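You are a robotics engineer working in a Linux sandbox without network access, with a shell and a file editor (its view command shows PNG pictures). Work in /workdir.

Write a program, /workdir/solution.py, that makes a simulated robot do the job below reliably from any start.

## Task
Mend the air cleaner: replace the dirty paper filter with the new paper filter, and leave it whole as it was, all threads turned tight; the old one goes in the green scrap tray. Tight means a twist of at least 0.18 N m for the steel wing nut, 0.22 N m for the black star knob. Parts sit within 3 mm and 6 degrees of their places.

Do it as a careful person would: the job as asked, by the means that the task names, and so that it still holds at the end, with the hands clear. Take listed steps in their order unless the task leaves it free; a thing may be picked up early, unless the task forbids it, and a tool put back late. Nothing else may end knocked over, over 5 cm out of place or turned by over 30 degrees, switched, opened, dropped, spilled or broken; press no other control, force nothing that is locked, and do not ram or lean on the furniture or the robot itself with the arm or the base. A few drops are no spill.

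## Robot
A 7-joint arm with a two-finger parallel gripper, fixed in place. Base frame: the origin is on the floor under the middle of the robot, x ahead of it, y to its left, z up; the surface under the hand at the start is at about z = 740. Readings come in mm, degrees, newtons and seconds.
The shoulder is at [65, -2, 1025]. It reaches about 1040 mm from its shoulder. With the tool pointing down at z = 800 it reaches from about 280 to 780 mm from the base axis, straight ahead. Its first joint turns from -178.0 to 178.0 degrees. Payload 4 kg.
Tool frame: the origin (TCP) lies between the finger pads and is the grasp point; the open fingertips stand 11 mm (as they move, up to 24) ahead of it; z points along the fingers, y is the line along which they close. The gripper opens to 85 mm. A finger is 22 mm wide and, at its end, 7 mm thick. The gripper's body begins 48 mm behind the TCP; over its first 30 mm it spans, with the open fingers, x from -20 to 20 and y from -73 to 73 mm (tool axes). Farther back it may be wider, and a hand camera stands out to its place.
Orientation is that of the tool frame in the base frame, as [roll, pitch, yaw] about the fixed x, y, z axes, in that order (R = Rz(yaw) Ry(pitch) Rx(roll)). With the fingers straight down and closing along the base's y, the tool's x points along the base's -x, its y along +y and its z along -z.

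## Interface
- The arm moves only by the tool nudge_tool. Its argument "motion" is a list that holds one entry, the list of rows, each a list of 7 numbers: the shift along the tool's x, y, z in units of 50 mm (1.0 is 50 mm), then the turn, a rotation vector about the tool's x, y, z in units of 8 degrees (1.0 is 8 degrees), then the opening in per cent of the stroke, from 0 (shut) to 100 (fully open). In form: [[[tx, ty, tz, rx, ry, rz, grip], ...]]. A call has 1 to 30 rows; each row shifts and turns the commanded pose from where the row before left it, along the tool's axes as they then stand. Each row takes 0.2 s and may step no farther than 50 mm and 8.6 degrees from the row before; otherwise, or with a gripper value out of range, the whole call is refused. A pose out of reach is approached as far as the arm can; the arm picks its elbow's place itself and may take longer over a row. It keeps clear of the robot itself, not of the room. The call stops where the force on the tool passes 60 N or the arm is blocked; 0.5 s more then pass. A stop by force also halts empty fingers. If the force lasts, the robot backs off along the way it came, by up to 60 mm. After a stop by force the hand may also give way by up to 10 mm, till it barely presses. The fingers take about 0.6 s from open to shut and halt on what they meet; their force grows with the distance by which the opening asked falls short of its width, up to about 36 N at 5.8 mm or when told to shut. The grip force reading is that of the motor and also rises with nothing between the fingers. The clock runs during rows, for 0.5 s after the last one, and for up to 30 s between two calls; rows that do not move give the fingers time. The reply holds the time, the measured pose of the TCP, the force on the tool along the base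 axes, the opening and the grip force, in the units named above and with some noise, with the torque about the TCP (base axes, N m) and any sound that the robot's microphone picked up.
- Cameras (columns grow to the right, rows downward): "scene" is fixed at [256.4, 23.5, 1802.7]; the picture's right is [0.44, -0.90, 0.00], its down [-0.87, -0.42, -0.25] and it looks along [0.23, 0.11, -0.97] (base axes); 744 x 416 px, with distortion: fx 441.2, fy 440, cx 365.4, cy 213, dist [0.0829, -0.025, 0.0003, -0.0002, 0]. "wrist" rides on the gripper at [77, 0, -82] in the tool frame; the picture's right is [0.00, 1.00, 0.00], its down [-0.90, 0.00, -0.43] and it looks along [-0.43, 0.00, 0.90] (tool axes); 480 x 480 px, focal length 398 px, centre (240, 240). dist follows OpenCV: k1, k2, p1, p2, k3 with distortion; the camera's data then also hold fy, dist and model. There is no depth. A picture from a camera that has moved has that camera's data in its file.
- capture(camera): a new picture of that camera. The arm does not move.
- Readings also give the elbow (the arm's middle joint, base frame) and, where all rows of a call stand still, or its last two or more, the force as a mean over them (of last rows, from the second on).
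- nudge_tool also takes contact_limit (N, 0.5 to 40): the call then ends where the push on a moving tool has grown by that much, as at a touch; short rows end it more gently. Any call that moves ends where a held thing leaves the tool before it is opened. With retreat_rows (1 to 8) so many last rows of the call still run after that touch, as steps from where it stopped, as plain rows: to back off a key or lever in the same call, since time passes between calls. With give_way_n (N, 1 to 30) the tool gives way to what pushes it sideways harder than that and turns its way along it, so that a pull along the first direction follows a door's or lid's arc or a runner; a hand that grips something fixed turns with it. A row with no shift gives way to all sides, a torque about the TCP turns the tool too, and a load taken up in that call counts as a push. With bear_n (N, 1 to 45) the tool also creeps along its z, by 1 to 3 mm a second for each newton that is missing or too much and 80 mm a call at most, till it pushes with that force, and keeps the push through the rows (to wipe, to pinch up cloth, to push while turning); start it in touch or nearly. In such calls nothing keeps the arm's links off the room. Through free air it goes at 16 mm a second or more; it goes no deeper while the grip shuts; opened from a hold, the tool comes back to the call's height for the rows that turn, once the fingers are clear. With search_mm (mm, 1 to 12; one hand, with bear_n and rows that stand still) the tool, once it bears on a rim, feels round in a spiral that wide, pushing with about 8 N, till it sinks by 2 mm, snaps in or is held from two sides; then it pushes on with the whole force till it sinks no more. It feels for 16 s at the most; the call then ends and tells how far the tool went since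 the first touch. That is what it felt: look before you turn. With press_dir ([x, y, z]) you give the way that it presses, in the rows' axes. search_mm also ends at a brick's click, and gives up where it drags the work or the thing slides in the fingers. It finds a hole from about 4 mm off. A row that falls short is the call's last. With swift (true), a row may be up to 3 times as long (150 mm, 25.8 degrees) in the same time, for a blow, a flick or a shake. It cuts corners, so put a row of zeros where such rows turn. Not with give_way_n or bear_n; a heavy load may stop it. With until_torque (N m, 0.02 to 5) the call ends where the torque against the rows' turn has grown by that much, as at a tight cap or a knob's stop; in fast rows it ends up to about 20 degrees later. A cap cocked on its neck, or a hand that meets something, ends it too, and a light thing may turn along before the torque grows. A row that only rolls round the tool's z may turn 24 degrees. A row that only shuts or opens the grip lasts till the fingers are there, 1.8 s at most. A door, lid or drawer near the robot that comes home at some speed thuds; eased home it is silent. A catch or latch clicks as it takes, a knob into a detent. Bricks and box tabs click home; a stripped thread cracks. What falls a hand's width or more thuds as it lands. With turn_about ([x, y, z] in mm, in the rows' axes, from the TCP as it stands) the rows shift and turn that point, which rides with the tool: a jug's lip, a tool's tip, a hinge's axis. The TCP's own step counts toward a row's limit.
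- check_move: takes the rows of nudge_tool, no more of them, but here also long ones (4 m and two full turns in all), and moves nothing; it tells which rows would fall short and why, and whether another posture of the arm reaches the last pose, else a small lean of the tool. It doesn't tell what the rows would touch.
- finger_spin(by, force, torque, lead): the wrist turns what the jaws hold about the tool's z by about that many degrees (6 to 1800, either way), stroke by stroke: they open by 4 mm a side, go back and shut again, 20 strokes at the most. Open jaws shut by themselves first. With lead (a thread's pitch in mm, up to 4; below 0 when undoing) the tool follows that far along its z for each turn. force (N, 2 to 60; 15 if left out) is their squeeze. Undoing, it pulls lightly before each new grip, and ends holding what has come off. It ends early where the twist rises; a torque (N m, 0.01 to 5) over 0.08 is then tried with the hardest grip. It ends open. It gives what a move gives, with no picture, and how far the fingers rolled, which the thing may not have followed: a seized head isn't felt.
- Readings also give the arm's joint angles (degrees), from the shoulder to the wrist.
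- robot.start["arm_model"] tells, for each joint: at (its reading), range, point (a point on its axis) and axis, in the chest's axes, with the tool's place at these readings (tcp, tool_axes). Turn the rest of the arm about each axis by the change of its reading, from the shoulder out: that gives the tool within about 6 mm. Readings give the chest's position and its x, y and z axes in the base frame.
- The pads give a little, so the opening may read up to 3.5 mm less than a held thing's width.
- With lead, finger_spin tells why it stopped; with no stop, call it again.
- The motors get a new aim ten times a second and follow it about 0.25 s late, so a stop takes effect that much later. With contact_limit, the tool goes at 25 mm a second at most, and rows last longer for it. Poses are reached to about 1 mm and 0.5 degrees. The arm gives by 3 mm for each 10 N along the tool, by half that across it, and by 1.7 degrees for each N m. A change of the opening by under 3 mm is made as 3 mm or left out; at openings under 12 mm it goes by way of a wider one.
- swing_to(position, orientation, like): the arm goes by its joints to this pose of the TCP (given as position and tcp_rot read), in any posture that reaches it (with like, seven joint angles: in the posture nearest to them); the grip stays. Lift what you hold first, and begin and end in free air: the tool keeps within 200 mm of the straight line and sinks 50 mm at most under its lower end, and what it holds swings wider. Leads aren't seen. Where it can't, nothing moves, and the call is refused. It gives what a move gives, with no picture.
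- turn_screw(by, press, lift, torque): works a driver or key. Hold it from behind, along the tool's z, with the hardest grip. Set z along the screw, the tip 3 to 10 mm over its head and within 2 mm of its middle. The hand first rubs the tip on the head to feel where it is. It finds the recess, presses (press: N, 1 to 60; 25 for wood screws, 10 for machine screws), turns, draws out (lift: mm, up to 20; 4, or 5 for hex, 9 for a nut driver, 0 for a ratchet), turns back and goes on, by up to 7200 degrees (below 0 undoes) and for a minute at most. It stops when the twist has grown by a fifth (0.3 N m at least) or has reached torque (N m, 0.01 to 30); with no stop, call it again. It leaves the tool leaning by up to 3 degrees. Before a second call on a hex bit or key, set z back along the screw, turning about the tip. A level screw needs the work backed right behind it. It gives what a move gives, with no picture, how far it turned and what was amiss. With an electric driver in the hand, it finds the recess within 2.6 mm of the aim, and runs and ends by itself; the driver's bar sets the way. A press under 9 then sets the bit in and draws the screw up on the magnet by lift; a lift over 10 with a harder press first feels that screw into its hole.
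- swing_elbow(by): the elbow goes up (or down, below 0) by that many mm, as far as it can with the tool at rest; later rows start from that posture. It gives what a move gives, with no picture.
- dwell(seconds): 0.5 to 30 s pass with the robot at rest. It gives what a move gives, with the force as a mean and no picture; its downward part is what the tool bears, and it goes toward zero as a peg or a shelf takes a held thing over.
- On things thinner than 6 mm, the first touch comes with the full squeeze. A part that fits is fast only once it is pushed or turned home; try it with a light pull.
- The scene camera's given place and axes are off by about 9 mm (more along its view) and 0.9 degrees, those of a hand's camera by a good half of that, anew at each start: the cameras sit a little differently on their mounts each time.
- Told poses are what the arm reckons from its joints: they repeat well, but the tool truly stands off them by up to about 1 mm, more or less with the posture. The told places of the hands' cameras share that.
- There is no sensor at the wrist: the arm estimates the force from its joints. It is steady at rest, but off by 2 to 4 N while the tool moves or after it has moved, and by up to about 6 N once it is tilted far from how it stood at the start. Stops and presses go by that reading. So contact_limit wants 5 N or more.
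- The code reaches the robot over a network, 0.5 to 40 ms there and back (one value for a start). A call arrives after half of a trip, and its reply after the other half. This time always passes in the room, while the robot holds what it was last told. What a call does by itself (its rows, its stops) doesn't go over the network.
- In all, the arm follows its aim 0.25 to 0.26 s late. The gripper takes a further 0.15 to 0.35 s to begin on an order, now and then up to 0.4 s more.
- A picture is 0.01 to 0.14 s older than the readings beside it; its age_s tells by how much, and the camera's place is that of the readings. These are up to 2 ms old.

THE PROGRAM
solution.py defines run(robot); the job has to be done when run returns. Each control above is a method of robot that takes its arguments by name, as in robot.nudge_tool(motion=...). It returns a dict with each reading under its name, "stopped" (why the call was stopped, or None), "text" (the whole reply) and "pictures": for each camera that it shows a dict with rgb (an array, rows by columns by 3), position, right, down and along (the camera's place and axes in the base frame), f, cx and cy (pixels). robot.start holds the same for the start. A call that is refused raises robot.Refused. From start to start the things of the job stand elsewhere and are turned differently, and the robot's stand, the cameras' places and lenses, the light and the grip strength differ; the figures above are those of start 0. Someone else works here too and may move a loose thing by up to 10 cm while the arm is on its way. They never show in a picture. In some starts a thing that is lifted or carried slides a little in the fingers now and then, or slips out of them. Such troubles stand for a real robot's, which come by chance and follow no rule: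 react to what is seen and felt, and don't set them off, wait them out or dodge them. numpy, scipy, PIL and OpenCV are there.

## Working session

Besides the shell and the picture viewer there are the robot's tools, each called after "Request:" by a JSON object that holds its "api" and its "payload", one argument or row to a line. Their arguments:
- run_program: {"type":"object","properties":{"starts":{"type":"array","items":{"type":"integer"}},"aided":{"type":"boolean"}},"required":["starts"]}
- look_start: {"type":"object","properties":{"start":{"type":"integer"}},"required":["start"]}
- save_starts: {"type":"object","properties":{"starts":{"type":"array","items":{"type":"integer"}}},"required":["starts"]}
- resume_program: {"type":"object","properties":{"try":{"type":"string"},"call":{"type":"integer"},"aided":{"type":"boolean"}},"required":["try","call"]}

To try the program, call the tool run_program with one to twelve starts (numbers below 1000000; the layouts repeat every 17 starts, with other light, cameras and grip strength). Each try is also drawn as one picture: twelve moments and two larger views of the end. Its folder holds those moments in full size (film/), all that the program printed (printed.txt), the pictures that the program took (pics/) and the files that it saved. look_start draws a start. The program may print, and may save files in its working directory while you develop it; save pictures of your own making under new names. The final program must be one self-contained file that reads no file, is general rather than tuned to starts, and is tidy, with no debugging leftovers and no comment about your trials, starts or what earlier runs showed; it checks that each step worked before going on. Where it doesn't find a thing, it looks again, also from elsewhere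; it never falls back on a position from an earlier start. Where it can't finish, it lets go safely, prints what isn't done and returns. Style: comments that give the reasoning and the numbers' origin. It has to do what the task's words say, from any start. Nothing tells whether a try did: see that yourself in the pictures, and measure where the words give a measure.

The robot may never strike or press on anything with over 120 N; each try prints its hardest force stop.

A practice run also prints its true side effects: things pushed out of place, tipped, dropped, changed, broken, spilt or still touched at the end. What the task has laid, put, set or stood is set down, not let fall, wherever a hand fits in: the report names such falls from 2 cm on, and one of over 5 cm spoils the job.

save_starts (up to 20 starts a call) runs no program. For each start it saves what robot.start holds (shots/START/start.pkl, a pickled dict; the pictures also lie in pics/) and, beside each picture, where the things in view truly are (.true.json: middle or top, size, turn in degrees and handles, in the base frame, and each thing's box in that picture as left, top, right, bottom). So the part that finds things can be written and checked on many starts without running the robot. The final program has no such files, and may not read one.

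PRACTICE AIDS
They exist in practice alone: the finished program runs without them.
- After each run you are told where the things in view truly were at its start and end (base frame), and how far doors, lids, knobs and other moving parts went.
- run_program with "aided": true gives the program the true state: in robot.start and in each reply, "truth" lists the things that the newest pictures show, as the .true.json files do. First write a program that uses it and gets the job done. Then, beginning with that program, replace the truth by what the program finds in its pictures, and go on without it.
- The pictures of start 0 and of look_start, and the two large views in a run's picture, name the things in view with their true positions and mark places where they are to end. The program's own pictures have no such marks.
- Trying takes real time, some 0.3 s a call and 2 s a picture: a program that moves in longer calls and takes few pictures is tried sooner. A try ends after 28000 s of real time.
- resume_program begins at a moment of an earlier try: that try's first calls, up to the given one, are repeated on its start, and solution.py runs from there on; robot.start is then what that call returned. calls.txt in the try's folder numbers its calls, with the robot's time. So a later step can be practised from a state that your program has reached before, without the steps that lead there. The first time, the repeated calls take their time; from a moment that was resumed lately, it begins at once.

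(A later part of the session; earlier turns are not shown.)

```bash
cd /workdir; sed -n 855,905p runs/030_start10/printed.txt | cut -c1-220
```

```text
    #105 triangulate COVER at [552.2, 119.6, 739.7] -> [513.9, 157.5, 775.3] mid [549.1, 119.1, 775.4] lean 90 way -47 S 0.86 28s T [549.0, 119.0] z725.0 y-137.0 t90
  > right cover  t=1040
    . [552.3, 119.8, 985.9] y-301.4 p0 e [0.2, 0.3, 0.0] -0.0 F [0.2, 0.5, 0.4] Tz 0.14 w 84.4 0.1 j7 -120  n1 
    swung [15.0, 29.4, 2.5, 78.3, -1.2, 72.3, -133.9] 1063.8 [0.3, -0.1, 0.7] None
    . [559.4, 107.5, 1004.5] y-227.5 p25 e [-0.2, -0.1, -0.2] -0.0 F [1.1, -0.2, 1.1] Tz 0.17 w 84.4 0.0 j7 -56  n10 
    . [559.7, 107.5, 906.2] y-227.5 p25 e [0.1, -0.1, -0.1] -0.0 F [1.2, -0.3, 0.7] Tz 0.07 w 84.4 0.0 j7 -52  n20 co=6.0 
    . [560.0, 107.4, 831.7] y-227.5 p25 e [0.4, -0.2, -0.2] -0.0 F [0.3, -0.4, 0.9] Tz 0.01 w 84.4 0.1 j7 -50  n30 co=6.0 
    . [559.9, 107.9, 781.6] y-227.5 p25 e [0.2, 0.4, -0.7] -0.0 F [1.6, 1.3, 1.4] Tz 0.17 w 84.4 0.0 j7 -49  n20 co=6.0 
    . [559.8, 107.5, 782.6] y-227.5 p25 e [0.1, -0.0, 0.3] -0.0 F [1.4, 1.4, 1.3] Tz 0.09 w 72.0 30.8 j7 -49  n1 
    > park t=1084
To fit the cover went wrong: the hand has no place in reach for the cover.
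> recover cover t=1084
  > unload t=1084
    . [559.8, 107.5, 782.6] y-227.5 p25 e [0.1, -0.0, 0.3] -0.0 F [1.3, 1.4, 1.7] Tz 0.08 w 72.0 30.4 j7 -49 H[-11.5, 0.2, 12.6] t90 y-137.0 n1 
    . [559.6, 107.6, 842.4] y-227.5 p25 e [-0.1, 0.1, 0.3] -0.0 F [0.4, 1.3, -0.3] Tz -0.06 w 72.0 30.3 j7 -50 H[-11.4, 0.1, 12.4] t90 y-137.0 n30 co=6.0 
    . [560.0, 107.8, 902.0] y-227.5 p25 e [0.3, 0.2, 0.1] -0.0 F [0.8, 0.0, -1.1] Tz 0.06 w 72.0 31.2 j7 -52 H[-11.3, 0.5, 13.0] t90 y-137.0 n30 co=6.0 
    . [559.8, 108.1, 961.7] y-227.5 p25 e [0.1, 0.6, -0.0] -0.0 F [1.2, 0.3, -0.8] Tz 0.11 w 72.0 30.2 j7 -54 H[-11.1, 0.6, 12.6] t90 y-137.0 n30 co=6.0 
    . [559.6, 107.5, 1022.2] y-227.5 p25 e [-0.1, -0.1, 0.8] -0.0 F [1.0, 1.0, 0.1] Tz 0.09 w 72.0 30.8 j7 -56 H[-11.1, 0.0, 13.1] t90 y-137.0 n30 co=6.0 
    . [559.9, 107.9, 1051.7] y-227.5 p25 e [0.2, 0.4, 0.4] -0.0 F [1.1, -1.0, -1.9] Tz -0.03 w 72.0 30.8 j7 -58 H[-11.3, 0.5, 12.6] t90 y-137.0 n15 co=6.0 
    . [470.5, 129.8, 1051.4] y-227.5 p25 e [0.4, -0.2, 0.1] -0.0 F [-0.3, 0.9, -0.1] Tz 0.0 w 72.0 31.2 j7 -58 H[-11.2, 0.2, 12.3] t90 y-137.0 n19 co=6.0 
    . [470.0, 130.2, 991.1] y-227.5 p25 e [-0.0, 0.2, -0.3] 0.0 F [2.1, 0.3, -1.0] Tz 0.16 w 72.0 31.1 j7 -55 H[-11.6, 0.1, 13.3] t90 y-137.0 n30 co=6.0 
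    . [470.2, 129.9, 931.4] y-227.5 p25 e [0.2, -0.1, -0.1] 0.0 F [1.4, 0.1, -0.9] Tz 0.06 w 72.0 30.9 j7 -53 H[-10.9, -0.0, 12.2] t90 y-137.0 n30 co=6.0 
    . [469.7, 130.4, 871.8] y-227.5 p25 e [-0.3, 0.4, 0.2] -0.0 F [1.1, 0.2, -1.4] Tz 0.27 w 72.0 30.9 j7 -52 H[-11.4, 0.1, 12.8] t90 y-137.0 n30 co=6.0 
    . [470.1, 130.5, 811.7] y-227.5 p25 e [0.1, 0.5, 0.0] 0.0 F [2.4, 0.4, -0.2] Tz 0.25 w 72.0 30.6 j7 -50 H[-11.0, -0.3, 12.6] t90 y-137.0 n30 co=6.0 
    . [469.8, 130.3, 782.5] y-227.5 p25 e [-0.2, 0.3, 0.0] 0.0 F [0.9, -0.6, -0.4] Tz 0.04 w 72.0 30.7 j7 -49 H[-11.0, 0.7, 12.3] t90 y-137.0 n18 co=6.0 STOP in row 18: the force on the tool changed by as much as was ask
    . [470.8, 130.3, 782.6] y-227.5 p25 e [0.8, 0.3, 0.0] -0.0 F [0.5, -0.4, 0.6] Tz 0.03 w 72.0 30.5 j7 -49 H[-11.6, 0.1, 12.7] t90 y-137.0 n4 co=6.0 STOP in row 3: the force on the tool changed by as much as was aske
    . [470.7, 130.3, 782.6] y-227.5 p25 e [0.7, 0.3, 0.0] -0.0 F [0.5, -0.2, 0.0] Tz 0.04 w 72.0 30.6 j7 -49 H[-11.6, -0.0, 12.7] t90 y-137.0 n1 
    . [470.6, 130.4, 782.6] y-227.5 p25 e [0.6, 0.4, 0.0] -0.0 F [0.4, 0.0, -0.1] Tz 0.04 w 85.1 0.1 j7 -49 H[-10.9, -2.2, 12.4] t90 y-137.0 n1 
    . [470.0, 130.0, 901.5] y-227.5 p25 e [-0.0, -0.0, -0.1] -0.0 F [0.7, 0.3, 1.4] Tz 0.03 w 85.1 0.1 j7 -52  n30 co=6.0 
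    . [470.0, 130.1, 1004.7] y-227.5 p25 e [-0.0, 0.1, -0.0] -0.0 F [1.4, -0.2, 0.4] Tz 0.02 w 85.1 0.1 j7 -56  n26 co=6.0 
    . [469.9, 130.2, 1004.5] y-227.5 p25 e [-0.1, 0.2, -0.2] -0.0 F [1.4, -0.2, 0.4] Tz 0.02 w 85.1 0.1 j7 -56  n1 
  > hunt cover  t=1165
    . [503.5, 97.2, 1139.7] y-167.7 p-25 e [-0.3, 0.5, -0.0] -0.1 F [-1.0, -0.1, 1.6] Tz 0.01 w 85.1 0.0 j7 -1  n10 
    #109 strays [[266.0, -52.0], [241.0, 176.0], [449.0, 155.0]]
    . [448.5, 155.1, 985.9] y-158.3 p0 e [-0.6, 0.4, 0.0] -0.1 F [0.1, 1.0, 0.9] Tz 0.13 w 85.1 0.1 j7 -12  n5 
    . [448.7, 155.2, 986.1] y-23.3 p0 e [-0.4, 0.5, 0.2] 0.2 F [-0.1, 0.6, 0.5] Tz 0.09 w 85.1 0.0 j7 104  n17 
    . [449.1, 154.7, 985.5] y-113.3 p0 e [0.0, 0.0, -0.4] -0.4 F [1.0, 0.5, 0.0] Tz -0.05 w 85.1 0.1 j7 28  n12 
    . [449.1, 154.8, 985.7] y-203.3 p0 e [0.0, 0.1, -0.2] -0.2 F [0.7, -1.0, -0.1] Tz 0.11 w 85.1 0.1 j7 -53  n12 
    . [449.2, 155.1, 986.1] y-293.3 p0 e [0.1, 0.4, 0.2] -0.3 F [1.1, 0.7, -0.1] Tz 0.08 w 85.1 0.0 j7 -137  n12 
    #110 triangulate COVER at [449.1, 154.6, 739.7] -> [426.7, 182.1, 775.5] mid [461.6, 143.6, 775.6] lean 90 way -48 S 0.88 26s T [462.0, 143.0] z725.0 y-137.0 t90
  > right cover  t=1182
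    . [449.2, 155.0, 986.1] y-293.3 p0 e [0.1, 0.3, 0.2] -0.2 F [1.0, 0.6, -0.2] Tz 0.08 w 85.1 0.1 j7 -137  n1 
    . [473.1, 131.1, 1005.2] y-227.8 p35 e [0.1, -0.0, 0.5] -0.1 F [1.8, 1.4, -0.4] Tz 0.23 w 85.1 0.0 j7 -52  n10 
    . [472.8, 131.2, 905.1] y-227.8 p35 e [-0.1, 0.0, -0.7] -0.2 F [1.0, -0.2, 0.6] Tz 0.15 w 85.1 0.0 j7 -47  n20 co=6.0 
    . [472.5, 131.1, 831.6] y-227.8 p35 e [-0.5, -0.0, 0.2] -0.2 F [0.0, 0.5, -0.1] Tz 0.17 w 85.1 0.0 j7 -44  n30 co=6.0 
    . [473.1, 131.4, 781.8] y-227.8 p35 e [0.2, 0.3, -0.0] -0.2 F [1.4, 0.8, 2.7] Tz 0.21 w 85.1 0.1 j7 -41  n20 co=6.0 
    . [473.3, 131.4, 782.1] y-227.8 p35 e [0.4, 0.3, 0.3] -0.2 F [1.4, 1.1, 2.6] Tz 0.25 w 71.6 31.0 j7 -41  n1 
    > park t=1225
To fit the cover went wrong: the hand has no place in reach for the cover.
> recover cover t=1225
  > unload t=1225
```

```bash
cd /workdir; cat dev/src/c_arm.py
```

```text
# ---------------------------------------------------------------- the arm

class GiveUp(Exception):
    """The job cannot go on."""


class Mishap(Exception):
    """A step went wrong in a way that may be put right: it can be begun again."""


class Arm:
    """Moves in base coordinates. The rows of nudge_tool are steps from the commanded pose,
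    so that pose is kept here: `position`, `axes`, and the same as `angles` (yaw, pitch, bank)."""
    STROKE = 85.3
    LINKS = (420.8, 314.4)  # shoulder to elbow and elbow to wrist, from the arm's model
    TOOL_LENGTH = 309.5     # wrist to TCP
    REACH = 728             # shoulder to wrist with the elbow still a little bent

    def __init__(self, robot):
        self.robot, self.reading = robot, robot.start
        self.shoulder = np.array(robot.start["chest position"]) + [60, 0, 0]
        self.opening = robot.start["gripper_width"]
        self.held = None            # the width of the rigid thing that the fingers hold
        self.position, self.axes, self.angles = self.tcp, self.tool, tool_angles(self.tool)
        self.adrift = False         # whether a stop has left the commanded turn uncertain

    @property
    def tcp(self):
        return np.array(self.reading["position"], float)

    @property
    def tool(self):
        return Rotation.from_euler("xyz", self.reading["tcp_rot"], degrees=True).as_matrix()

    @property
    def yaw(self):
        return self.angles[0]

    @property
    def pitch(self):
        return self.angles[1]

    @property
    def true_yaw(self):
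        return nearest(tool_angles(self.tool)[0], 360, self.yaw)

    @property
    def width(self):
        return self.reading["gripper_width"]

    @property
    def hindrance(self):
        """Why the last move did not arrive; empty if it did. Falling short is not told as a stop."""
        return self.reading["stopped"] or ("out of reach" if "out of reach" in self.reading["text"] else "")

    def at_height(self, z):
        return np.array([*self.position[:2], z])

    def easy_yaw(self, place):
        """The yaw that puts the last joint in the middle of its range: camera on the far side.
        The joint allows 160 degrees either way from there."""
        return bearing(place[:2] - self.shoulder[:2]) - 180

    def posture(self, position, axes):
        """The joint angles for a pose, with the elbow up and the wrist not turned over."""
        span = position - self.TOOL_LENGTH * axes[:, 2] - self.shoulder
        upper, fore = self.LINKS
        elbow = np.degrees(np.arccos(np.clip((span @ span - upper ** 2 - fore ** 2) / (2 * upper * fore), -1, 1)))
        lean = bearing((span[2], np.hypot(*span[:2]))) - bearing([upper, 0] + polar(fore, elbow))
        forearm = rotation([0, 0, bearing(span)]) @ rotation([0, lean + elbow, 0])
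        twist, bend, roll = Rotation.from_matrix(forearm.T @ axes).as_euler("ZYZ", degrees=True)
        return np.array([bearing(span), lean, 0, elbow, -twist, bend, nearest(180 - roll, 360, 0)])

    def reaches(self, position, axes):
        """Whether the joints stay well inside their ranges, and the wrist stays bent:
        on passing through straight it would turn over."""
        elbow, twist, bend, roll = self.posture(position, axes)[3:]
        return 15 < elbow < 138 and abs(twist) < 100 and 15 < bend < 110 and abs(roll) < 145

    def within_reach(self, position, axes):
        """The position, drawn in toward the robot as far as need be."""
        span = position - self.TOOL_LENGTH * axes[:, 2] - self.shoulder
        excess = np.hypot(*span[:2]) - np.sqrt(self.REACH ** 2 - span[2] ** 2)
        return position - max(excess, 0) * unit(span * [1, 1, 0])

    def above(self, position, axes, z):
        """Where the way out from a position is at least at a height, as far as that is in reach."""
        way = way_out(axes)
        return self.within_reach(position + way * max(z - position[2], 0) / way[2], axes)

    def raised(self, z):
        return self.above(self.position, self.axes, z)

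    def passes(self, position, *angles):
        """Whether all poses on the straight way to one are in reach."""
        poses = np.linspace([*self.position, *self.angles], [*position, *angles], 24)[1:-1]
        return all(self.reaches(pose[:3], tool_axes(*pose[3:])) for pose in poses)

    def swing(self, position, *angles):
        """Go to a pose by the joints, ending in the plain posture. The tool may sag by 50 mm on the way."""
        origin, axes = (self.position, self.axes, self.angles), tool_axes(*angles)
        orientation = Rotation.from_matrix(axes).as_euler("xyz", degrees=True)
        try:
            self.reading = self.robot.swing_to(position=position.tolist(), orientation=orientation.tolist(),
                                               like=self.posture(position, axes).tolist())
        except self.robot.Refused as refusal:
            raise Mishap(f"a swing was refused: {refusal}") from refusal
        self.position, self.axes, self.angles, self.adrift = position, axes, angles, False
        if self.take_stock(*origin):
            raise Mishap(f"a swing did not arrive: {self.hindrance}")

    def settle(self):
        """Each roll takes the elbow a little to the side, and in the end a joint would reach its
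        stop. And a degree of error in the commanded turn would send a long move 5 mm astray.
        So raise the elbow again, and make the pose exact by a swing to where the tool already is."""
        if abs(self.reading["joint angles"][2]) > 35:
            self.reading, self.adrift = self.robot.swing_elbow(by=400), True
        if self.adrift and self.reaches(self.position, self.axes):
            self.swing(self.position, *self.angles)

    def row(self, position, angles):
        """The row that steps to a pose. The robot rounds rows to 0.1 mm and 0.01 degrees;
        doing so here lets the next row make up for it."""
        shift = np.round(self.axes.T @ (position - self.position), 1)
        turn = Rotation.from_matrix(self.axes.T @ tool_axes(*angles)).as_rotvec(degrees=True)
        if abs(turn[2]) > 8.5:      # only a pure roll may be that long
            shift[:], turn[:2] = 0, 0
        elif np.linalg.norm(turn) > 8.5:
            turn = 8.5 * unit(turn)
        turn = np.round(turn, 2)
        self.position, self.axes, self.angles = self.position + self.axes @ shift, self.axes @ rotation(turn), angles
        return [*(shift / 50).tolist(), *(turn / 8).tolist(), 100 * self.opening / self.STROKE]

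    def follow(self, poses, **limits):
        """Go through up to 30 poses (position and angles), one row each. Gives the reason of a stop."""
        origin = self.position, self.axes, self.angles
        try:
            self.reading = self.robot.nudge_tool(motion=[[self.row(pose[:3], pose[3:]) for pose in poses]], **limits)
        except self.robot.Refused as refusal:
            self.position, self.axes, self.angles = origin
            raise Mishap(f"a move was refused: {refusal}") from refusal
        return self.take_stock(*origin)

    def take_stock(self, position, axes, angles):
        """See what came of a move that began at the given pose. After a stop the commanded pose
        lies on the rows' line, as far as the tool got, or, as the reply tells, at the measured pose."""
        if self.hindrance:
            on_line = "row's line" in self.hindrance
            line = unit(self.position - position)
            self.position = position + line * ((self.tcp - position) @ line) if on_line else self.tcp
            if not on_line or not np.allclose(axes, self.axes, atol=2e-3):
                yaw, *slant = tool_angles(self.tool)
                slant = np.where(np.isclose(angles[1:], self.angles[1:]), self.angles[1:], slant)
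                self.angles = (nearest(yaw, 360, (angles[0] + self.yaw) / 2), *slant)
                self.axes, self.adrift = self.tool, True
        if self.held and (self.width < self.held - 6 or "left the tool" in self.hindrance):
            raise Mishap("it slipped from the fingers")
        return self.hindrance

    def move(self, position=None, yaw=None, pitch=None, bank=None, stride=40.0, sweep=8.0, **limits):
        """A straight move, in rows of at most `stride` mm and `sweep` degrees (0.2 s each); what is
        not given stays. False if the arm was stopped. The nipped foam is held so lightly that it
        is often reported as having left the tool; such stops are passed over."""
        goal = np.hstack([now if wanted is None else wanted
                          for now, wanted in zip((self.position, *self.angles), (position, yaw, pitch, bank))])
        for _ in range(20):
            here = np.array([*self.position, *self.angles])
            way = goal - here
            count = int(np.ceil(max(np.linalg.norm(way[:3]) / stride, np.linalg.norm(way[3:]) / sweep, 0.5)))
            stopped = self.follow(here + way * np.arange(1, count + 1)[:30, None] / count, **limits)
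            if not stopped and count <= 30:
                return True
            if stopped and "left the tool" not in stopped:
                break
        return False

    def go(self, *pose, **options):
        """A move through free air, which has to arrive."""
        if not self.move(*pose, **options):
            raise Mishap(f"a move did not arrive: {self.hindrance}")

    def roll(self, yaw, sweep=13.0, **limits):
        """Turn about the upright tool's own axis. Faster rows would fling the elbow about."""
        return self.move(yaw=yaw, sweep=sweep, **limits)

    def feel(self, position, stride=1.5, pitch=None):
        """A slow move that ends at a touch of 6 N. A stop comes 0.25 s late and the arm is as
        stiff as 3.3 N/mm, so 1.5 mm rows add some 6 N more. True if nothing was met. Stretched
        out, the arm reads forces too low; a touch then shows as the tool lagging behind."""
        arrived = self.move(position, pitch=pitch, stride=stride, sweep=1.5, contact_limit=6.0)
        return arrived and np.linalg.norm(self.tcp - position) < 3

    def probe(self, position, stride, pitch=None):
        """As feel(), but a touch counts only if a second try ends at the same place,
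        since the force reading sometimes jumps in free air."""
        for _ in range(5):
            before = self.tcp
            if self.feel(position, stride, pitch):
                return True
            if np.linalg.norm(self.tcp - before) < 1.5:
                break
        return False

    def sink(self, position, stride=5.0):
        """A move down to where nothing should be in the way."""
        if not self.probe(position, stride):
            raise Mishap("something was in the hand's way")

    def relax(self):
        """Stop pushing down."""
        self.move(self.at_height(max(self.position[2], self.tcp[2])))

    def pause(self, seconds):
        self.follow([np.array([*self.position, *self.angles])] * round(seconds / 0.2))

    def grip(self, opening):
        self.opening, self.held = float(min(opening, self.STROKE)), None
        self.move()
```

```bash
cd /workdir; sed -n 1,380p dev/src/e_job.py
```

```text
# ---------------------------------------------------------------- the job

@dataclass
class Grasp:
    """How a part sits in the hand."""
    part: Part
    offset: np.ndarray      # its foot in the tool frame
    level: float            # the hand's pitch at which it is upright
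    turn: float             # its yaw against the hand's

    def pose(self, position, yaw, pitch):
        axes = tool_axes(yaw, pitch)
        return Pose(position + axes @ self.offset, yaw + self.turn, (self.level - pitch) * axes[:, 1])

    def hand_for(self, place, yaw, pitch):
        """The TCP position at which the part rests on a place."""
        return place - self.part.shape.support(self.pose(np.zeros(3), yaw, pitch))


class Job:
    # Radius and bearing of the TCP for the overview pictures. The first three cover the space
    # ahead of the robot, the others are for things not found there.
    LOOKOUTS = [polar(*place) for place in ((585, 12), (585, -20), (585, 44), (420, 35), (420, -10),
                                            (700, 25), (700, -5), (560, 72), (560, -50))]
    DOWNWARD = -25.0            # the pitch at which the camera looks straight down
    PITCHES = (-78, 35)         # beyond these the wrist or the camera gets to the bench first
    HIGH = 265                  # the TCP height at which even the held cover passes over the stud
    NOMINAL_BENCH = 740.0       # from the robot's description; measured by touch later
    # Sideways steps with which a hole is felt for; 0.6 mm is about the play on the stud.
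    SPIRAL = [np.zeros(2)] * 2 + [polar(radius, angle) for radius in (0.6, 1.2, 1.9)
                                  for angle in (0, 180, 90, 270, 45, 225, 135, 315)]

    def __init__(self, robot):
        self.robot = robot
        self.arm = Arm(robot)
        self.camera, self.bench = Camera(), Bench(self.NOMINAL_BENCH)
        self.grasp = None
        self.label = 0.0        # the way the cover's label faced at the start
        self.steps = [("find the cleaner, the new filter and the tray", self.prepare, None)]
        self.steps += [(f"take off the {part.name}", self.remove, part) for part in STACK[::-1]]
        self.steps += [("scrap the dirty filter", self.scrap, DIRTY)]
        self.steps += [(f"fit the {part.name}", self.install, part) for part in (NEW, *STACK)]
        self.steps += [("see that the dirty filter is still in the tray", self.scrap, DIRTY)]

    # ---- getting about

    def travel_height(self, pitch):
        """The TCP height at which the fingers, or what they hold, pass over the cleaner."""
        hanging = [self.grasp.hand_for(np.zeros(3), 0.0, p)[2] for p in (pitch, 0.0, self.arm.pitch) if self.grasp]
        return self.bench.height + STUD_TOP + 20 + max([38, *hanging])

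    def travel(self, place, yaw, pitch=0.0, bank=0.0, height=0.0):
        """Go up, and then across to a place, at least at the travel height. Where the straight
        way is too much for the wrist, the hand crosses upright and slants only at the end."""
        arm, safe, stride = self.arm, self.travel_height(pitch), 25 if self.grasp else 40
        if arm.position[2] < safe - 1:
            arm.go(arm.raised(safe), stride=25)
            self.check_foam()
        arm.settle()
        position = np.array([*place[:2], max(safe, self.bench.height + height)])
        position = arm.within_reach(position, tool_axes(yaw, pitch, bank))
        if not arm.passes(position, yaw, pitch, bank):
            for stop, turn in ((arm.position, arm.yaw), (position, yaw)):
                arm.go(arm.within_reach(stop, tool_axes(turn)), turn, 0.0, 0.0, stride=stride)
        arm.go(position, yaw, pitch, bank, stride=stride)
        self.check_foam()

    def choose_hand(self, part, opening, options):
        """Of options (cost, position, yaw, pitch and perhaps bank), the one that leaves the hand
        most room for its cost. The last stretch down to the part has to be straight."""
        arm, bench, choices = self.arm, self.bench, []
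        obstacles = bench.obstacles(part)
        for cost, position, yaw, *slant in options:
            easy, axes = arm.easy_yaw(position), tool_axes(yaw, *slant)
            yaw = nearest(yaw, 360, easy)
            way = [arm.above(position, axes, bench.height + self.HIGH),
                   position + (part.shape.height + 20) * way_out(axes), position]
            if abs(yaw - easy) < 160 and all(arm.reaches(point, axes) for point in way):
                gap = bench.clearance(obstacles, position, axes, opening)
                choices.append((cost + 0.03 * abs(yaw - easy) - min(gap, 20, 10 * gap), position, yaw, *slant))
        if not choices:
            raise Mishap(f"the hand has no place in reach for the {part.name}")
        return min(choices, key=lambda choice: choice[0])[1:]

    # ---- looking

    def look(self, hide_held=True):
        picture = Picture({**self.arm.reading, **self.robot.capture(camera="wrist")}, self.camera)
        if self.grasp and hide_held:
            picture.hide(self.grasp.part.shape, self.held_pose())
        return picture

    def lookout(self, place):
        """A picture straight down from high above."""
        self.travel(place, self.arm.easy_yaw(place), self.DOWNWARD, height=400)
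        return self.look()

    def look_round(self, position):
        """Pictures from four sides, with the hand upright at a position."""
        easy, pictures = self.arm.easy_yaw(position), []
        for side in (135, 45, -45, -135):
            self.arm.go(position, easy + side, 0.0)
            pictures.append(self.look())
        return pictures

    def look_at(self, place, height):
        """Pictures of a place on the bench from four sides. Where the upright hand cannot
        get over it, it points there from four sides that are all toward the robot."""
        easy, pictures = self.arm.easy_yaw(place), []
        if self.arm.reaches(place + height * UP, tool_axes(easy)):
            self.travel(place, easy, height=height)
            return self.look_round(self.arm.position)
        for yaw in easy + np.array([60, 20, -20, -60]):
            self.travel(place[:2] + polar(height * np.tan(np.radians(32)), yaw), yaw, -32.0, height=height)
            pictures.append(self.look())
        return pictures

    def prepare(self, _):
        self.camera, self.bench = Camera(), Bench(self.NOMINAL_BENCH)
        self.survey()
        self.calibrate()

    def survey(self):
        """Find the cleaner, the new filter and the tray, and map the bare bench."""
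        arm, bench = self.arm, self.bench
        arm.grip(85)
        # The arm may start in the mirror posture, from which the first joint would run into its stop.
        start = np.array([*0.8 * self.LOOKOUTS[0], bench.height + 400])
        arm.swing(start, arm.easy_yaw(start), 0.0, 0.0)
        pictures = [self.lookout(place) for place in self.LOOKOUTS[:3]]
        # Wood fills most of these pictures, so their commonest chroma is the wood's.
        chroma = np.vstack([p.chroma[~p.covered][::23] for p in pictures])
        wood = np.median(chroma, 0)
        for _ in range(10):
            wood = chroma[np.linalg.norm(chroma - wood, axis=1) < 0.1].mean(0)
        self.camera.wood = wood
        bench.stud = self.spot(CLEANER, "air cleaner", pictures)
        for part in (NEW, TRAY):
            bench.loose[part] = self.spot(part.shape, part.name, pictures)
        for picture in pictures:
            bench.note(picture)

    def spot(self, shape, name, pictures):
        """Find a shape standing on the bench in overview pictures, taking more as needed."""
        def best_in(picture):
            return picture.find(shape, Pose(np.array([*picture.eye[:2], self.bench.height])), 375)

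        pose = best(map(best_in, pictures))
        while pose.score < SURE:
            if len(pictures) == len(self.LOOKOUTS):
                raise Mishap(f"the {name} was not found")
            pictures.append(self.lookout(self.LOOKOUTS[len(pictures)]))
            pose = best_in(pictures[-1])
        return pose

    def calibrate(self):
        """Find the stud's axis and the camera's true mount together. Seen from four sides, the
        cleaner seems to wander by the mount's error; a touch on the knob fixes the height."""
        arm, bench, camera = self.arm, self.bench, self.camera
        pictures = self.look_round(bench.on_stud(232))
        seen = [p.find(CLEANER, bench.stud, 25, bench.stud.yaw + np.array([-5, 0, 5]), height=8, sideways=10)
                for p in pictures]
        good = [(p, pose) for p, pose in zip(pictures, seen) if pose.score > 0.4]
        if len(good) < 3:
            raise Mishap("the cleaner was not seen well enough from close by")
        # Each sighting is the true foot less the mount's shift; the last rows keep that shift small.
        rows = [np.c_[np.eye(3), -p.told_axes] for p, _ in good] + [np.c_[np.zeros((3, 3)), 0.05 * np.eye(3)]]
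        feet = [pose.foot for _, pose in good] + [np.zeros(3)]
        solution = np.linalg.lstsq(np.vstack(rows), np.concatenate(feet), rcond=None)[0]
        bench.stud, camera.mount[:3] = Pose(solution[:3], np.median([pose.yaw for _, pose in good])), solution[3:]
        self.adjust(pictures, height=3.0)

        arm.grip(0)
        top = bench.on_stud(KNOB.seat + KNOB.shape.height + fingertip(0))
        arm.go(top + 16 * UP)
        if arm.probe(top - 22 * UP, stride=1.0):
            raise Mishap("the knob was not where it was seen")
        lift = arm.tcp[2] - top[2]
        bench.stud = Pose(bench.stud.foot + lift * UP, bench.stud.yaw)
        camera.mount[:3] += lift * pictures[0].told_axes[2]
        arm.go(arm.at_height(arm.tcp[2] + 10))
        arm.grip(85)

        camera.margin = 2.0
        close = self.look_round(bench.on_stud(KNOB.seat + KNOB.hold + 8))
        knob_yaw = self.adjust(pictures + close, height=0.01)
        camera.margin, bench.height = 1.0, bench.stud.foot[2]
        for pose in bench.loose.values():
            pose.foot[2] = bench.height
        self.label = label_bearing(close, bench.on_stud(COVER.seat))
        for part in (DIRTY, *STACK):
            bench.stack(part, Pose(bench.on_stud(part.seat), {KNOB: knob_yaw, COVER: self.label}.get(part, 0.0)))

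    def adjust(self, pictures, height):
        """Fit the mount and the cleaner's pose to pictures of the closed cleaner. Gives the knob's yaw."""
        bench = self.bench
        knob = best(p.find(KNOB.shape, Pose(bench.on_stud(KNOB.seat)), 6) for p in pictures[-2:])

        def posed(x):
            self.camera.mount, bench.stud = x[:6].copy(), Pose(x[6:9], x[9])
            shapes = [(CLEANER, bench.stud), (KNOB.shape, Pose(bench.on_stud(KNOB.seat), x[10]))]
            return [(picture, *shape) for picture in pictures for shape in shapes]

        start = [*self.camera.mount, *bench.stud.foot, bench.stud.yaw, knob.yaw]
        x = fit(posed, start, [3, 3, 3, 1, 1, 1, 5, 5, height, 3, 3], reaches=(5, 4, 3, 2, 1.5))
        if np.median([picture.score(shape, pose) for picture, shape, pose in posed(x)]) < SURE:
            raise Mishap("the camera could not be calibrated on the cleaner")
        return x[10]

    def locate(self, part):
        """Bring a loose part's pose up to date. It may have been pushed by 10 cm, and if it is
        not in view, it is looked for from higher up and from either side."""
        known, picture = self.bench.loose[part], self.look()
        pose = picture.find(part.shape, known, 8)
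        if pose.score < SURE + 0.1:
            pose = best([pose, picture.find(part.shape, known, 125)])
        for shift in ((-60, 0), (-60, 110), (-60, -110)):
            if pose.score < SURE:
                pose = self.lookout(known.foot[:2] + shift).find(part.shape, known, 125)
        if pose.score < SURE:
            raise Mishap(f"the {part.name} was not found where it stood")
        self.bench.stand(part, pose)
        return pose

    def sight(self, part):
        """Hover over the stud and fit a part there. Gives the height of its foot."""
        arm, bench = self.arm, self.bench
        known = bench.stacked[part]
        place = bench.on_stud(max(known.foot[2] - bench.height + part.hold + 35, STUD_TOP + 30))
        if apart(arm.position, place) > 15:
            self.travel(place, arm.easy_yaw(place))
        arm.go(arm.at_height(place[2]), stride=25)
        arm.go(place, pitch=0.0)
        for turn in (0, 70, -70):
            if turn:
                arm.roll(arm.easy_yaw(place) + turn)
            pose = self.look().find(part.shape, known, 2, sideways=0.5, height=1.0)
            if pose.score > SURE and apart(pose.foot, place) < 3:
                bench.stack(part, pose)
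                return pose.foot[2] - bench.height
        raise Mishap(f"the {part.name} was not seen on the stud")

    # ---- holding things

    def held_pose(self):
        return self.grasp.pose(self.arm.tcp, self.arm.yaw, self.arm.pitch)

    def close_on(self, part, pose, width=None):
        """Shut the fingers on a part. False if they miss it or a width that is given."""
        arm = self.arm
        arm.grip(FOAM_NIP if part.soft else 0)
        if part.soft:
            arm.pause(1.6)      # on foam the fingers overshoot, and hold only once they have settled
        elif arm.width < 5 or width and abs(arm.width - width) > 3:
            arm.grip(part.opening)
            return False
        # The jaws centre the part along their closing line.
        offset, axes = arm.tool.T @ (pose.foot - arm.tcp) * [1, 0, 1], arm.axes.T @ pose.axes
        level = bearing((-axes[2, 2], -axes[0, 2]))
        self.grasp = Grasp(part, offset, level, bearing(tool_axes(0.0, level) @ axes[:, 0]))
        arm.held = None if part.soft else arm.width
        return True

    def check_foam(self):
        """The fingers cannot tell whether they still hold the nipped foam, but the camera can."""
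        if self.grasp and self.grasp.part.soft:
            if self.look(hide_held=False).coloured(FOAM.shape, self.held_pose())[0] < 0.35:
                self.grasp = None
                raise Mishap("it slipped from the fingers")

    def let_go(self, opening=0.0):
        """Gives the pose in which the part was left."""
        pose = self.held_pose()
        self.arm.grip(max(opening, self.grasp.part.opening))
        self.grasp = None
        return pose

    def grip_point(self, part, pose, axes):
        """The TCP position from which the middle of the pads, 8 mm behind the tips, takes a part at
        the usual place along its axis, or at its widest if it is upside down; drawn back as far as
        the palm and the fingertips need."""
        tip, shape = fingertip(part.width), part.shape
        along = (FOAM_DEEP_HOLD if part.soft else part.hold) - tip + 8
        if pose.lean > 120:
            radii, heights = shape.profile.T
            tip, along = fingertip(2 * radii.max()), heights[radii == radii.max()].mean()
        position, cloud = pose.to_base(along * UP) - (tip - 8) * axes[:, 2], pose.to_base(shape.cloud)
        lowest = position[2] - abs(axes[2]) @ [11, part.opening / 2 + 7, tip]
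        return position - axes[:, 2] * max(0, ((position - cloud) @ axes[:, 2]).max() - 44,
                                           (lowest - cloud[:, 2].min() - 2) / axes[2, 2])

    def pick(self, part):
        """Take a part that stands loose. It is looked at from far, from near and between the
        fingers, and the approach begins again whenever it has moved."""
        arm, bench = self.arm, self.bench
        period = part.shape.period
        arm.grip(part.opening)
        for _ in range(6):
            pose = bench.loose[part]
            position, yaw, pitch = self.choose_hand(part, part.opening, [
                (max(-0.4 * pitch, pitch), self.grip_point(part, pose, tool_axes(yaw, pitch)), yaw, pitch)
                for yaw in pose.yaw + part.across + np.arange(0, 360, period or 15) for pitch in range(-32, 25, 8)])
            self.travel(position, yaw, pitch)
            for room in (45, 32):
                hand, before, pose = arm.position, pose, self.locate(part)
                if apart(before.foot, pose.foot) > 10 or apart(hand, arm.position) > 1:
                    break
                yaw = nearest(pose.yaw + part.across, period, yaw) if period else yaw
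                position = self.grip_point(part, pose, tool_axes(yaw, pitch))
                arm.go(arm.above(position, tool_axes(yaw, pitch), hand[2]), yaw)
                arm.sink(np.array([*position[:2], pose.foot[2] + part.shape.height + room]))
            else:
                if arm.probe(position, stride=3.0):
                    pose = self.look().find(part.shape, pose, 5, [pose.yaw])
                    there = pose.score > SURE and apart(self.grip_point(part, pose, arm.axes), arm.tcp) < 2.5
                    if there and self.close_on(part, pose, part.width):
                        del bench.loose[part]
                        return
        raise Mishap(f"the {part.name} could not be picked up")

    def set_down(self, place, yaw, pitch):
        """Lower the held part till it is felt to stand, let go, and see where it stands."""
        arm, part = self.arm, self.grasp.part
        position = self.grasp.hand_for(place, yaw, pitch)
        self.travel(position, yaw, pitch)
        arm.sink(position + 20 * UP)
        # The foam gives before a touch is felt, so it goes by its height alone.
        arm.probe(position - (0.5 if part.soft else 10.0) * UP, stride=1.0)
        arm.relax()
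        pose = self.let_go(85 if abs(pitch) > 1 else 0)
        self.bench.loose[part] = Pose(np.array([*part.shape.support(pose)[:2], place[2]]), pose.yaw)
        arm.go(arm.at_height(place[2] + part.shape.height + 45), stride=15)
        self.locate(part)

    def park(self):
        """Stand the held part on a free patch of the bench, as nearly upright as the hand allows."""
        arm, bench, grasp, part = self.arm, self.bench, self.grasp, self.grasp.part
        pitches = np.unique(np.clip(grasp.level, self.PITCHES[0] + np.array([0, 8, 16]), self.PITCHES[1]))
        for _ in range(5):
            position, yaw, pitch = self.choose_hand(part, part.opening, [
                (0.1 * cost + 2 * abs(pitch - grasp.level), grasp.hand_for(spot, yaw, pitch), yaw, pitch)
                for (spot, cost), pitch in product(bench.free_spots(part, arm.shoulder), pitches)
                for yaw in arm.easy_yaw(spot) + np.arange(-120, 121, 30)])
            spot = position - grasp.hand_for(np.zeros(3), yaw, pitch)
            # Something may have been put there. From 50 mm short of it, the camera sees past the held part.
            self.travel(spot[:2] + polar(50, yaw), yaw, pitch)
            if bench.still_free(self.look(), spot, part.shape.radius + 30):
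                return self.set_down(spot, yaw, pitch)
        raise GiveUp(f"there is no free place for the {part.name}")

    def see_held(self):
        """Where the held part's foot shows in the tool frame; it may have slid by some millimetres.
        If it is not made out, it is taken to sit as it was gripped."""
        picture, known = self.look(hide_held=False), self.held_pose()
        fits = [picture.refine(self.grasp.part.shape, Pose(known.foot - slid * UP, known.yaw), height=2.0, sideways=2.0)
                for slid in (0, -3, 3, -6, 6, -9, 9, 12)]
        seen = fits[0] if fits[0].score > best(fits).score - 0.05 else best(fits)
        return picture.tool.T @ ((seen if seen.score > SURE else known).foot - picture.tcp)

    # ---- work at the stud

    def grip_on_stud(self, part, yaw=None):
        arm, bench = self.arm, self.bench
        arm.grip(part.opening)
        height = self.sight(part)
        height = part.seat if abs(height - part.seat) < 2.5 else height
        pose = Pose(bench.on_stud(height), bench.stacked[part].yaw)
        if part.lead:
            yaw = nearest(pose.yaw, part.shape.period, arm.easy_yaw(pose.foot) - 45)
        arm.go(pose.foot + (part.shape.height + 32) * UP, yaw)
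        arm.sink(pose.foot + part.hold * UP, stride=3.0)
        if part.lead:
            return self.regrip(part, pose, yaw, firm=True)
        seen = self.look().refine(part.shape, pose, sideways=1.0)
        if not self.close_on(part, seen if seen.score > SURE else pose, part.width):
            raise Mishap(f"the {part.name} could not be gripped")

    def slide(self, height):
```

```bash
cd /workdir; sed -n 380,720p dev/src/e_job.py
```

```text
    def slide(self, height):
        """Move the held part along the stud till its foot is at a height. Where its hole catches
        on the stud's tip or collar, back off and try a little to the side."""
        arm, bench = self.arm, self.bench
        for shift in self.SPIRAL:
            target = self.grasp.hand_for(bench.on_stud(height) + [*shift, 0], arm.yaw, arm.pitch)
            target[2] = max(target[2], bench.height + LOWEST_HAND)
            arm.move([*target[:2], arm.position[2]])
            if arm.feel(target) or abs(target[2] - arm.tcp[2]) < 3.5:
                return
            arm.move(arm.position + 3.5 * np.sign(arm.tcp[2] - target[2]) * UP)
        raise Mishap(f"the {self.grasp.part.name} is stuck on the stud")

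    def take_off(self, part):
        """End with the part in the hand, clear of the stack."""
        if part in self.bench.loose:
            return self.pick(part)
        self.grip_on_stud(part)
        if part.lead:
            self.unscrew(part)
        del self.bench.stacked[part]
        self.slide(part.entry + 6)

    def bring(self, part):
        """Fetch a part and hold it just above where it enters the stack."""
        arm, bench = self.arm, self.bench
        self.pick(part)
        # Over the stud the hand can slant only outward, and to turn a part it has to be upright.
        if self.grasp.level > 1 or self.grasp.level < -1 and (part.lead or part is COVER):
            self.park()
            self.pick(part)
        grasp, easy = self.grasp, arm.easy_yaw(bench.stud.foot)
        yaw = easy + 155 if part.lead else easy
        if part is COVER:
            yaw = easy + np.clip(nearest(self.label - grasp.turn - easy, 360, 0), -150, 150)
        gripped = None if part.soft else self.see_held()
        self.travel(grasp.hand_for(bench.stud.foot, yaw, grasp.level), yaw, grasp.level)
        if not part.soft:
            # The camera tells the distance along its view less well: 0.6 mm in x for each in z.
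            shift = self.see_held() - gripped
            if abs(shift[0] + 0.6 * shift[2]) > 1.0:
                grasp.offset = grasp.offset + shift * [1, 0, 1]
        arm.sink(grasp.hand_for(bench.on_stud(part.entry + 12), yaw, grasp.level))

    def square_cover(self):
        """Turn the seated cover till its label faces the way it did. The reading is good to a degree."""
        arm, bench = self.arm, self.bench
        for _ in range(4):
            label = label_bearing(self.look_round(bench.on_stud(KNOB.seat + KNOB.hold + 8)), bench.on_stud(COVER.seat))
            error = nearest(label - self.label, 360, 0)
            if abs(error) < 2.1:
                return
            self.grip_on_stud(COVER, arm.easy_yaw(bench.stud.foot) + error / 2)
            arm.roll(arm.yaw - error, sweep=4)
            self.let_go()
            self.sight(COVER)
        raise Mishap("the cover does not stay turned as it was")

    # ---- threads

    def regrip(self, part, pose, start, firm):
        """With the fingers open round a nut or knob, turn them to a yaw near `start` that suits
        it, and shut them."""
        arm, bench = self.arm, self.bench
        across = 0 if firm else part.across
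        for _ in range(3):
            bench.stack(part, pose)
            arm.roll(nearest(pose.yaw + across, part.shape.period, start))
            seen = self.look().find(part.shape, bench.stacked[part], 1, pose.yaw + np.arange(-30, 31, 6),
                                    sideways=0.15, height=1.0)
            if seen.score > SURE - 0.1:
                bench.stack(part, seen)
            pose = bench.stacked[part]
            yaw, position = nearest(pose.yaw + across, part.shape.period, arm.yaw), pose.foot + part.hold * UP
            if abs(yaw - arm.yaw) > 3 or np.linalg.norm(position - arm.position) > 0.6:
                arm.move(position, yaw)
            if self.close_on(part, pose, part.firm if firm else part.width):
                return
        raise Mishap(f"the {part.name} could not be gripped")

    def resists(self, way):
        """Pull (1) or push (-1) the gripped nut or knob by 2.5 mm, about 8 N. If the thread
        holds it, the arm gives instead of following."""
        arm, before = self.arm, self.arm.tcp[2]
        arm.move(arm.position + 2.5 * way * UP, stride=1.25)
        return way * (arm.tcp[2] - before) < 1.4

    def is_caught(self):
        low, caught = self.arm.position, self.resists(1)
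        self.arm.move(low)
        return caught

    def rest_on_thread(self):
        """Lower the held nut or knob till the thread bears it: if it were let go any higher,
        it could topple off the stud. As far as it still sinks, it has slid up in the fingers."""
        arm, before = self.arm, self.arm.tcp[2]
        arm.relax()
        if not any(self.resists(-1) for _ in range(5)):
            raise Mishap(f"the {self.grasp.part.name} does not meet its thread")
        arm.relax()
        self.grasp.offset[2] -= before - arm.tcp[2]

    def unscrew(self, part):
        """From the firm grip: break it loose, then undo it stroke by stroke in the carrying grip."""
        arm, easy = self.arm, self.arm.easy_yaw(self.bench.stud.foot)
        arm.roll(arm.yaw + 90, sweep=5)
        for _ in range(24):
            self.regrip(part, self.let_go(), easy - part.stroke / 2, firm=False)
            arm.roll(min(arm.yaw + part.stroke, easy + 160))
            arm.move(arm.position + part.lead * part.stroke / 360 * UP)
            if not self.is_caught():
                return
        raise Mishap(f"the {part.name} did not come off")

    def screw_on(self, part):
        """With the part held on its thread: turn it under a light push till it takes, then till
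        it is tight. Gives the pose in which it was left."""
        arm, easy = self.arm, self.arm.easy_yaw(self.bench.stud.foot)
        start = easy + 155 - part.shape.period / 2
        for _ in range(4):
            self.rest_on_thread()
            arm.move(arm.at_height(arm.tcp[2] - 1.2))
            arm.roll(easy - 155, sweep=8, until_torque=0.5)
            arm.move(arm.at_height(arm.tcp[2]))
            if self.is_caught():
                break
            self.rest_on_thread()
            self.regrip(part, self.let_go(), start, firm=False)
        else:
            raise Mishap(f"the {part.name} did not take its thread")
        pose = self.let_go()
        for _ in range(24):
            self.regrip(part, pose, start, firm=True)
            felt_tight, wound = self.tighten(easy - 140), arm.true_yaw
            pose = self.let_go()
            # The arm gives by 1.7 degrees per N m, so springing back by 0.55 proves over 0.3 N m.
            if felt_tight and wound - arm.true_yaw > 0.55:
                return pose
        raise Mishap(f"the {part.name} did not get tight")

    def tighten(self, end):
        """One stroke to the yaw `end`; True if it got tight on the way. The torque reading is
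        noisy (0.12 N m), so a stop is followed up in small steps, and about twice the
        required twist is asked for. Past the seat, the twist grows by 0.02 N m a degree."""
        arm = self.arm
        for _ in range(10):
            if arm.yaw < end + 3 or arm.roll(end, sweep=6, until_torque=0.3):
                break
            twists = []
            while arm.yaw > end - 18 and len(twists) < 20 and (len(twists) < 5 or np.mean(twists[-3:]) > 0.12):
                arm.roll(arm.yaw - 3)
                twists.append(arm.reading["wrist_torque"][2])
                if len(twists) > 1 and np.mean(twists[-2:]) > 0.42:
                    return True
        return False

    # ---- the steps

    def remove(self, part):
        if part in self.bench.stacked or apart(self.bench.loose[part].foot, self.bench.stud.foot) < 110:
            self.take_off(part)
            self.park()

    def scrap(self, part):
        arm, bench = self.arm, self.bench
        for _ in range(3):
            if part in bench.loose:
                self.travel(bench.loose[TRAY].foot, arm.easy_yaw(bench.loose[TRAY].foot))
                self.locate(TRAY)
                self.locate(part)
                if bench.in_tray(part):
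                    return
            self.take_off(part)
            # From 150 mm short of the tray, the camera sees all of it past the held filter.
            place = bench.loose[TRAY].foot
            self.lookout(place[:2] + polar(150, arm.easy_yaw(place)))
            place = self.locate(TRAY).foot + TRAY_FLOOR * UP
            self.set_down(place, arm.easy_yaw(place), self.grasp.level)
        raise Mishap(f"the {part.name} is not in the tray")

    def install(self, part):
        arm, bench = self.arm, self.bench
        if part in bench.loose:
            self.bring(part)
        else:
            self.grip_on_stud(part)
        height = self.held_pose().foot[2] - bench.height
        self.slide(min(height, part.thread or part.seat) - 1.5)
        if part.lead:
            left = self.screw_on(part)
        else:
            arm.relax()
            left = self.let_go()
        bench.stack(part, Pose(bench.on_stud(part.seat), left.yaw))
        if abs(self.sight(part) - part.seat) > 2.5:
            raise Mishap(f"the {part.name} is not on its seat")
        if part is COVER:
            self.square_cover()

    # ---- putting mishaps right

    def unload(self):
        """Empty the hand and raise it. What it may still hold, in whatever way, is carried
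        to a free patch if it comes along, and lowered by feel before it is let go."""
        arm, bench = self.arm, self.bench
        arm.grip(arm.opening)       # after a slip, the fingers are still on their way
        if self.grasp and arm.width > 5:
            part = self.grasp.part
            spots = bench.free_spots(part, arm.shoulder)
            if spots and arm.probe(arm.raised(bench.height + STUD_TOP + 45 + part.shape.height), stride=2.0):
                arm.probe(arm.within_reach(np.array([*spots[0][0][:2], arm.position[2]]), arm.axes), stride=5.0)
            arm.probe(arm.at_height(bench.height + max(part.hold / 2, 26)), stride=2.0)
            arm.relax()
        arm.grip(85 if self.grasp else arm.opening)
        self.grasp = None
        arm.probe(arm.raised(bench.height + self.HIGH), stride=4.0)
        arm.grip(85)

    def suspects(self, shape, trail):
        """Places where a lost part may be, likeliest first; `trail` is where the hand has been."""
        bench = self.bench

        def nearest_first(places):
            return sorted(places, key=lambda place: min(apart(place, been) for been in trail))

        if apart(trail[0], bench.stud.foot) < 50:
            yield bench.stud.foot
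        for place in [0.9 * been for been in trail] + self.LOOKOUTS[:5]:
            yield from nearest_first(bench.strays(self.lookout(place), shape))[:3]
        # A part beside the cleaner or in the tray makes no patch of its own on the wood.
        hidden = [bench.stud.foot + [*polar(68, angle), 0] for angle in range(0, 360, 60)]
        hidden += [bench.loose[TRAY].to_base(np.array([*polar(32, angle), 0])) for angle in range(45, 360, 90)]
        yield from nearest_first([bench.stud.foot, *hidden, *(np.array([*been[:2], bench.height]) for been in trail)])
        for place in self.LOOKOUTS[5:]:
            yield from nearest_first(bench.strays(self.lookout(place), shape))[:3]

    def hunt(self, part, trail):
        """Search for a part in any attitude, looking at each suspect place from four sides.
        With so much freedom chance fits score higher, so only a clear one ends the search early."""
        bench, shape = self.bench, part.shape
        searched, found = [], Pose(trail[0])
        for place in self.suspects(shape, trail):
            if any(apart(place, done) < 20 for done in searched) or apart(place, self.arm.shoulder) < 200:
                continue
            searched.append(place)
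            if apart(place, bench.stud.foot) < 1:
                # Hung on the stud, it may be at any height, but cannot lean far.
                offsets = np.vstack([grid(15, 3) + z * UP for z in np.arange(part.seat - 6, STUD_TOP + 5, 3)])
                most = 35
            else:
                offsets = grid(36, 3) + bench.floor(place + grid(36, 3))[:, None] * UP
                most = 90 if part.soft else 180     # the foam's two ends are alike
            pose = triangulate(self.look_at(place, 215 + 0.3 * shape.height), shape, place, offsets, most)
            others = [known for other, known in bench.loose.items() if other is not TRAY]
            if all(apart(shape.support(pose), known.foot) > 15 for known in others):
                found = best([found, pose])
            if found.score > SURE + 0.1:
                break
        if found.score < SURE:
            raise GiveUp(f"the {part.name} is lost")
        return found

    def right(self, part, pose):
        """Take a part that leans or lies, with the jaws square to its lean, and stand it up
        as far as the hand's pitch allows. One that is upside down takes two such turns.
        A round one that lies may be taken with the hand banked about it, for a longer reach."""
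        arm, bench, shape = self.arm, self.bench, part.shape
        opening = part.opening if pose.lean < 120 else 85
        yaws = bearing(pose.axes[:, 2]) + np.arange(0, 360, 180 if 8 < pose.lean < 172 else 30)
        banks = (0, -20, 20, -35, 35) if abs(pose.lean - 90) < 15 and not shape.period else (0,)
        options = []
        for yaw, pitch, bank in product(yaws, range(self.PITCHES[1], self.PITCHES[0], -5), banks):
            level = pitch + bearing((pose.axes[2, 2], pose.axes[:2, 2] @ polar(1, yaw)))
            left = abs(level - np.clip(level, *self.PITCHES))
            cost = 0.8 * left + 0.25 * abs(level) + 0.1 * abs(pitch) + 0.5 * abs(bank)
            options.append((cost, self.grip_point(part, pose, tool_axes(yaw, pitch, bank)), yaw, pitch, bank))
        position, yaw, pitch, bank = self.choose_hand(part, opening, options)
        axes = tool_axes(yaw, pitch, bank)
        arm.grip(opening)
        self.travel(arm.above(position, axes, bench.height + self.HIGH), yaw, pitch, bank, height=self.HIGH)
        arm.sink(position + (shape.height + 20) * way_out(axes))
        arm.probe(position, stride=2.5)
        if not self.close_on(part, pose):
            raise Mishap(f"the {part.name} could not be gripped where it lies")
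        grasp, support = self.grasp, shape.support(pose)
        if apart(support, bench.stud.foot) < 0.6 * shape.radius:
            # Hung on the stud, it has to be straightened and centred before it can be drawn off.
            height = pose.foot[2] - bench.height + shape.radius * np.sin(np.radians(pose.lean))
            arm.probe(grasp.hand_for(bench.on_stud(height), yaw, grasp.level), stride=1.0, pitch=grasp.level)
            self.slide(max(height, part.entry) + 6)
        self.park()

    def recover(self, part):
        """Find a part again, and end with it upright on the stud or the bench."""
        bench, trail = self.bench, [self.arm.tcp]
        self.unload()
        if part is None:
            return
        trail.append(self.arm.tcp)
        for known in (bench.loose, bench.stacked):
            if part in known:
                trail.append(known.pop(part).foot)
        pose = self.hunt(part, [place for i, place in enumerate(trail) if all(apart(place, p) > 40 for p in trail[:i])])
        height = pose.foot[2] - bench.height
        if pose.lean < 5 and apart(pose.foot, bench.stud.foot) < 3:
            bench.stack(part, pose)
        elif pose.lean < 8 and height < 10:
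            bench.stand(part, Pose(pose.foot - (height if height < 2.5 else 0) * UP, pose.yaw))
        else:
            self.right(part, pose)

    def mend(self):
        """Work through the steps; each is begun again after a mishap, up to twelve times."""
        while self.steps:
            name, step, part = self.steps[0]
            for attempt in range(12):
                try:
                    if attempt:
                        self.recover(part)
                    step(part)
                    break
                except Mishap as mishap:
                    print(f"To {name} went wrong: {mishap}.")
            else:
                raise GiveUp("it went wrong too often")
            del self.steps[0]
        self.lookout(self.LOOKOUTS[0])


def run(robot):
    job = Job(robot)
    try:
        job.mend()
        print("The air cleaner is mended.")
    except (GiveUp, Mishap, robot.Refused) as reason:
        with suppress(Mishap):
            job.unload()
        print(f"Stopped: {reason}. Not done: {'; '.join(name for name, _, _ in job.steps) or 'raise the hand'}.")
```

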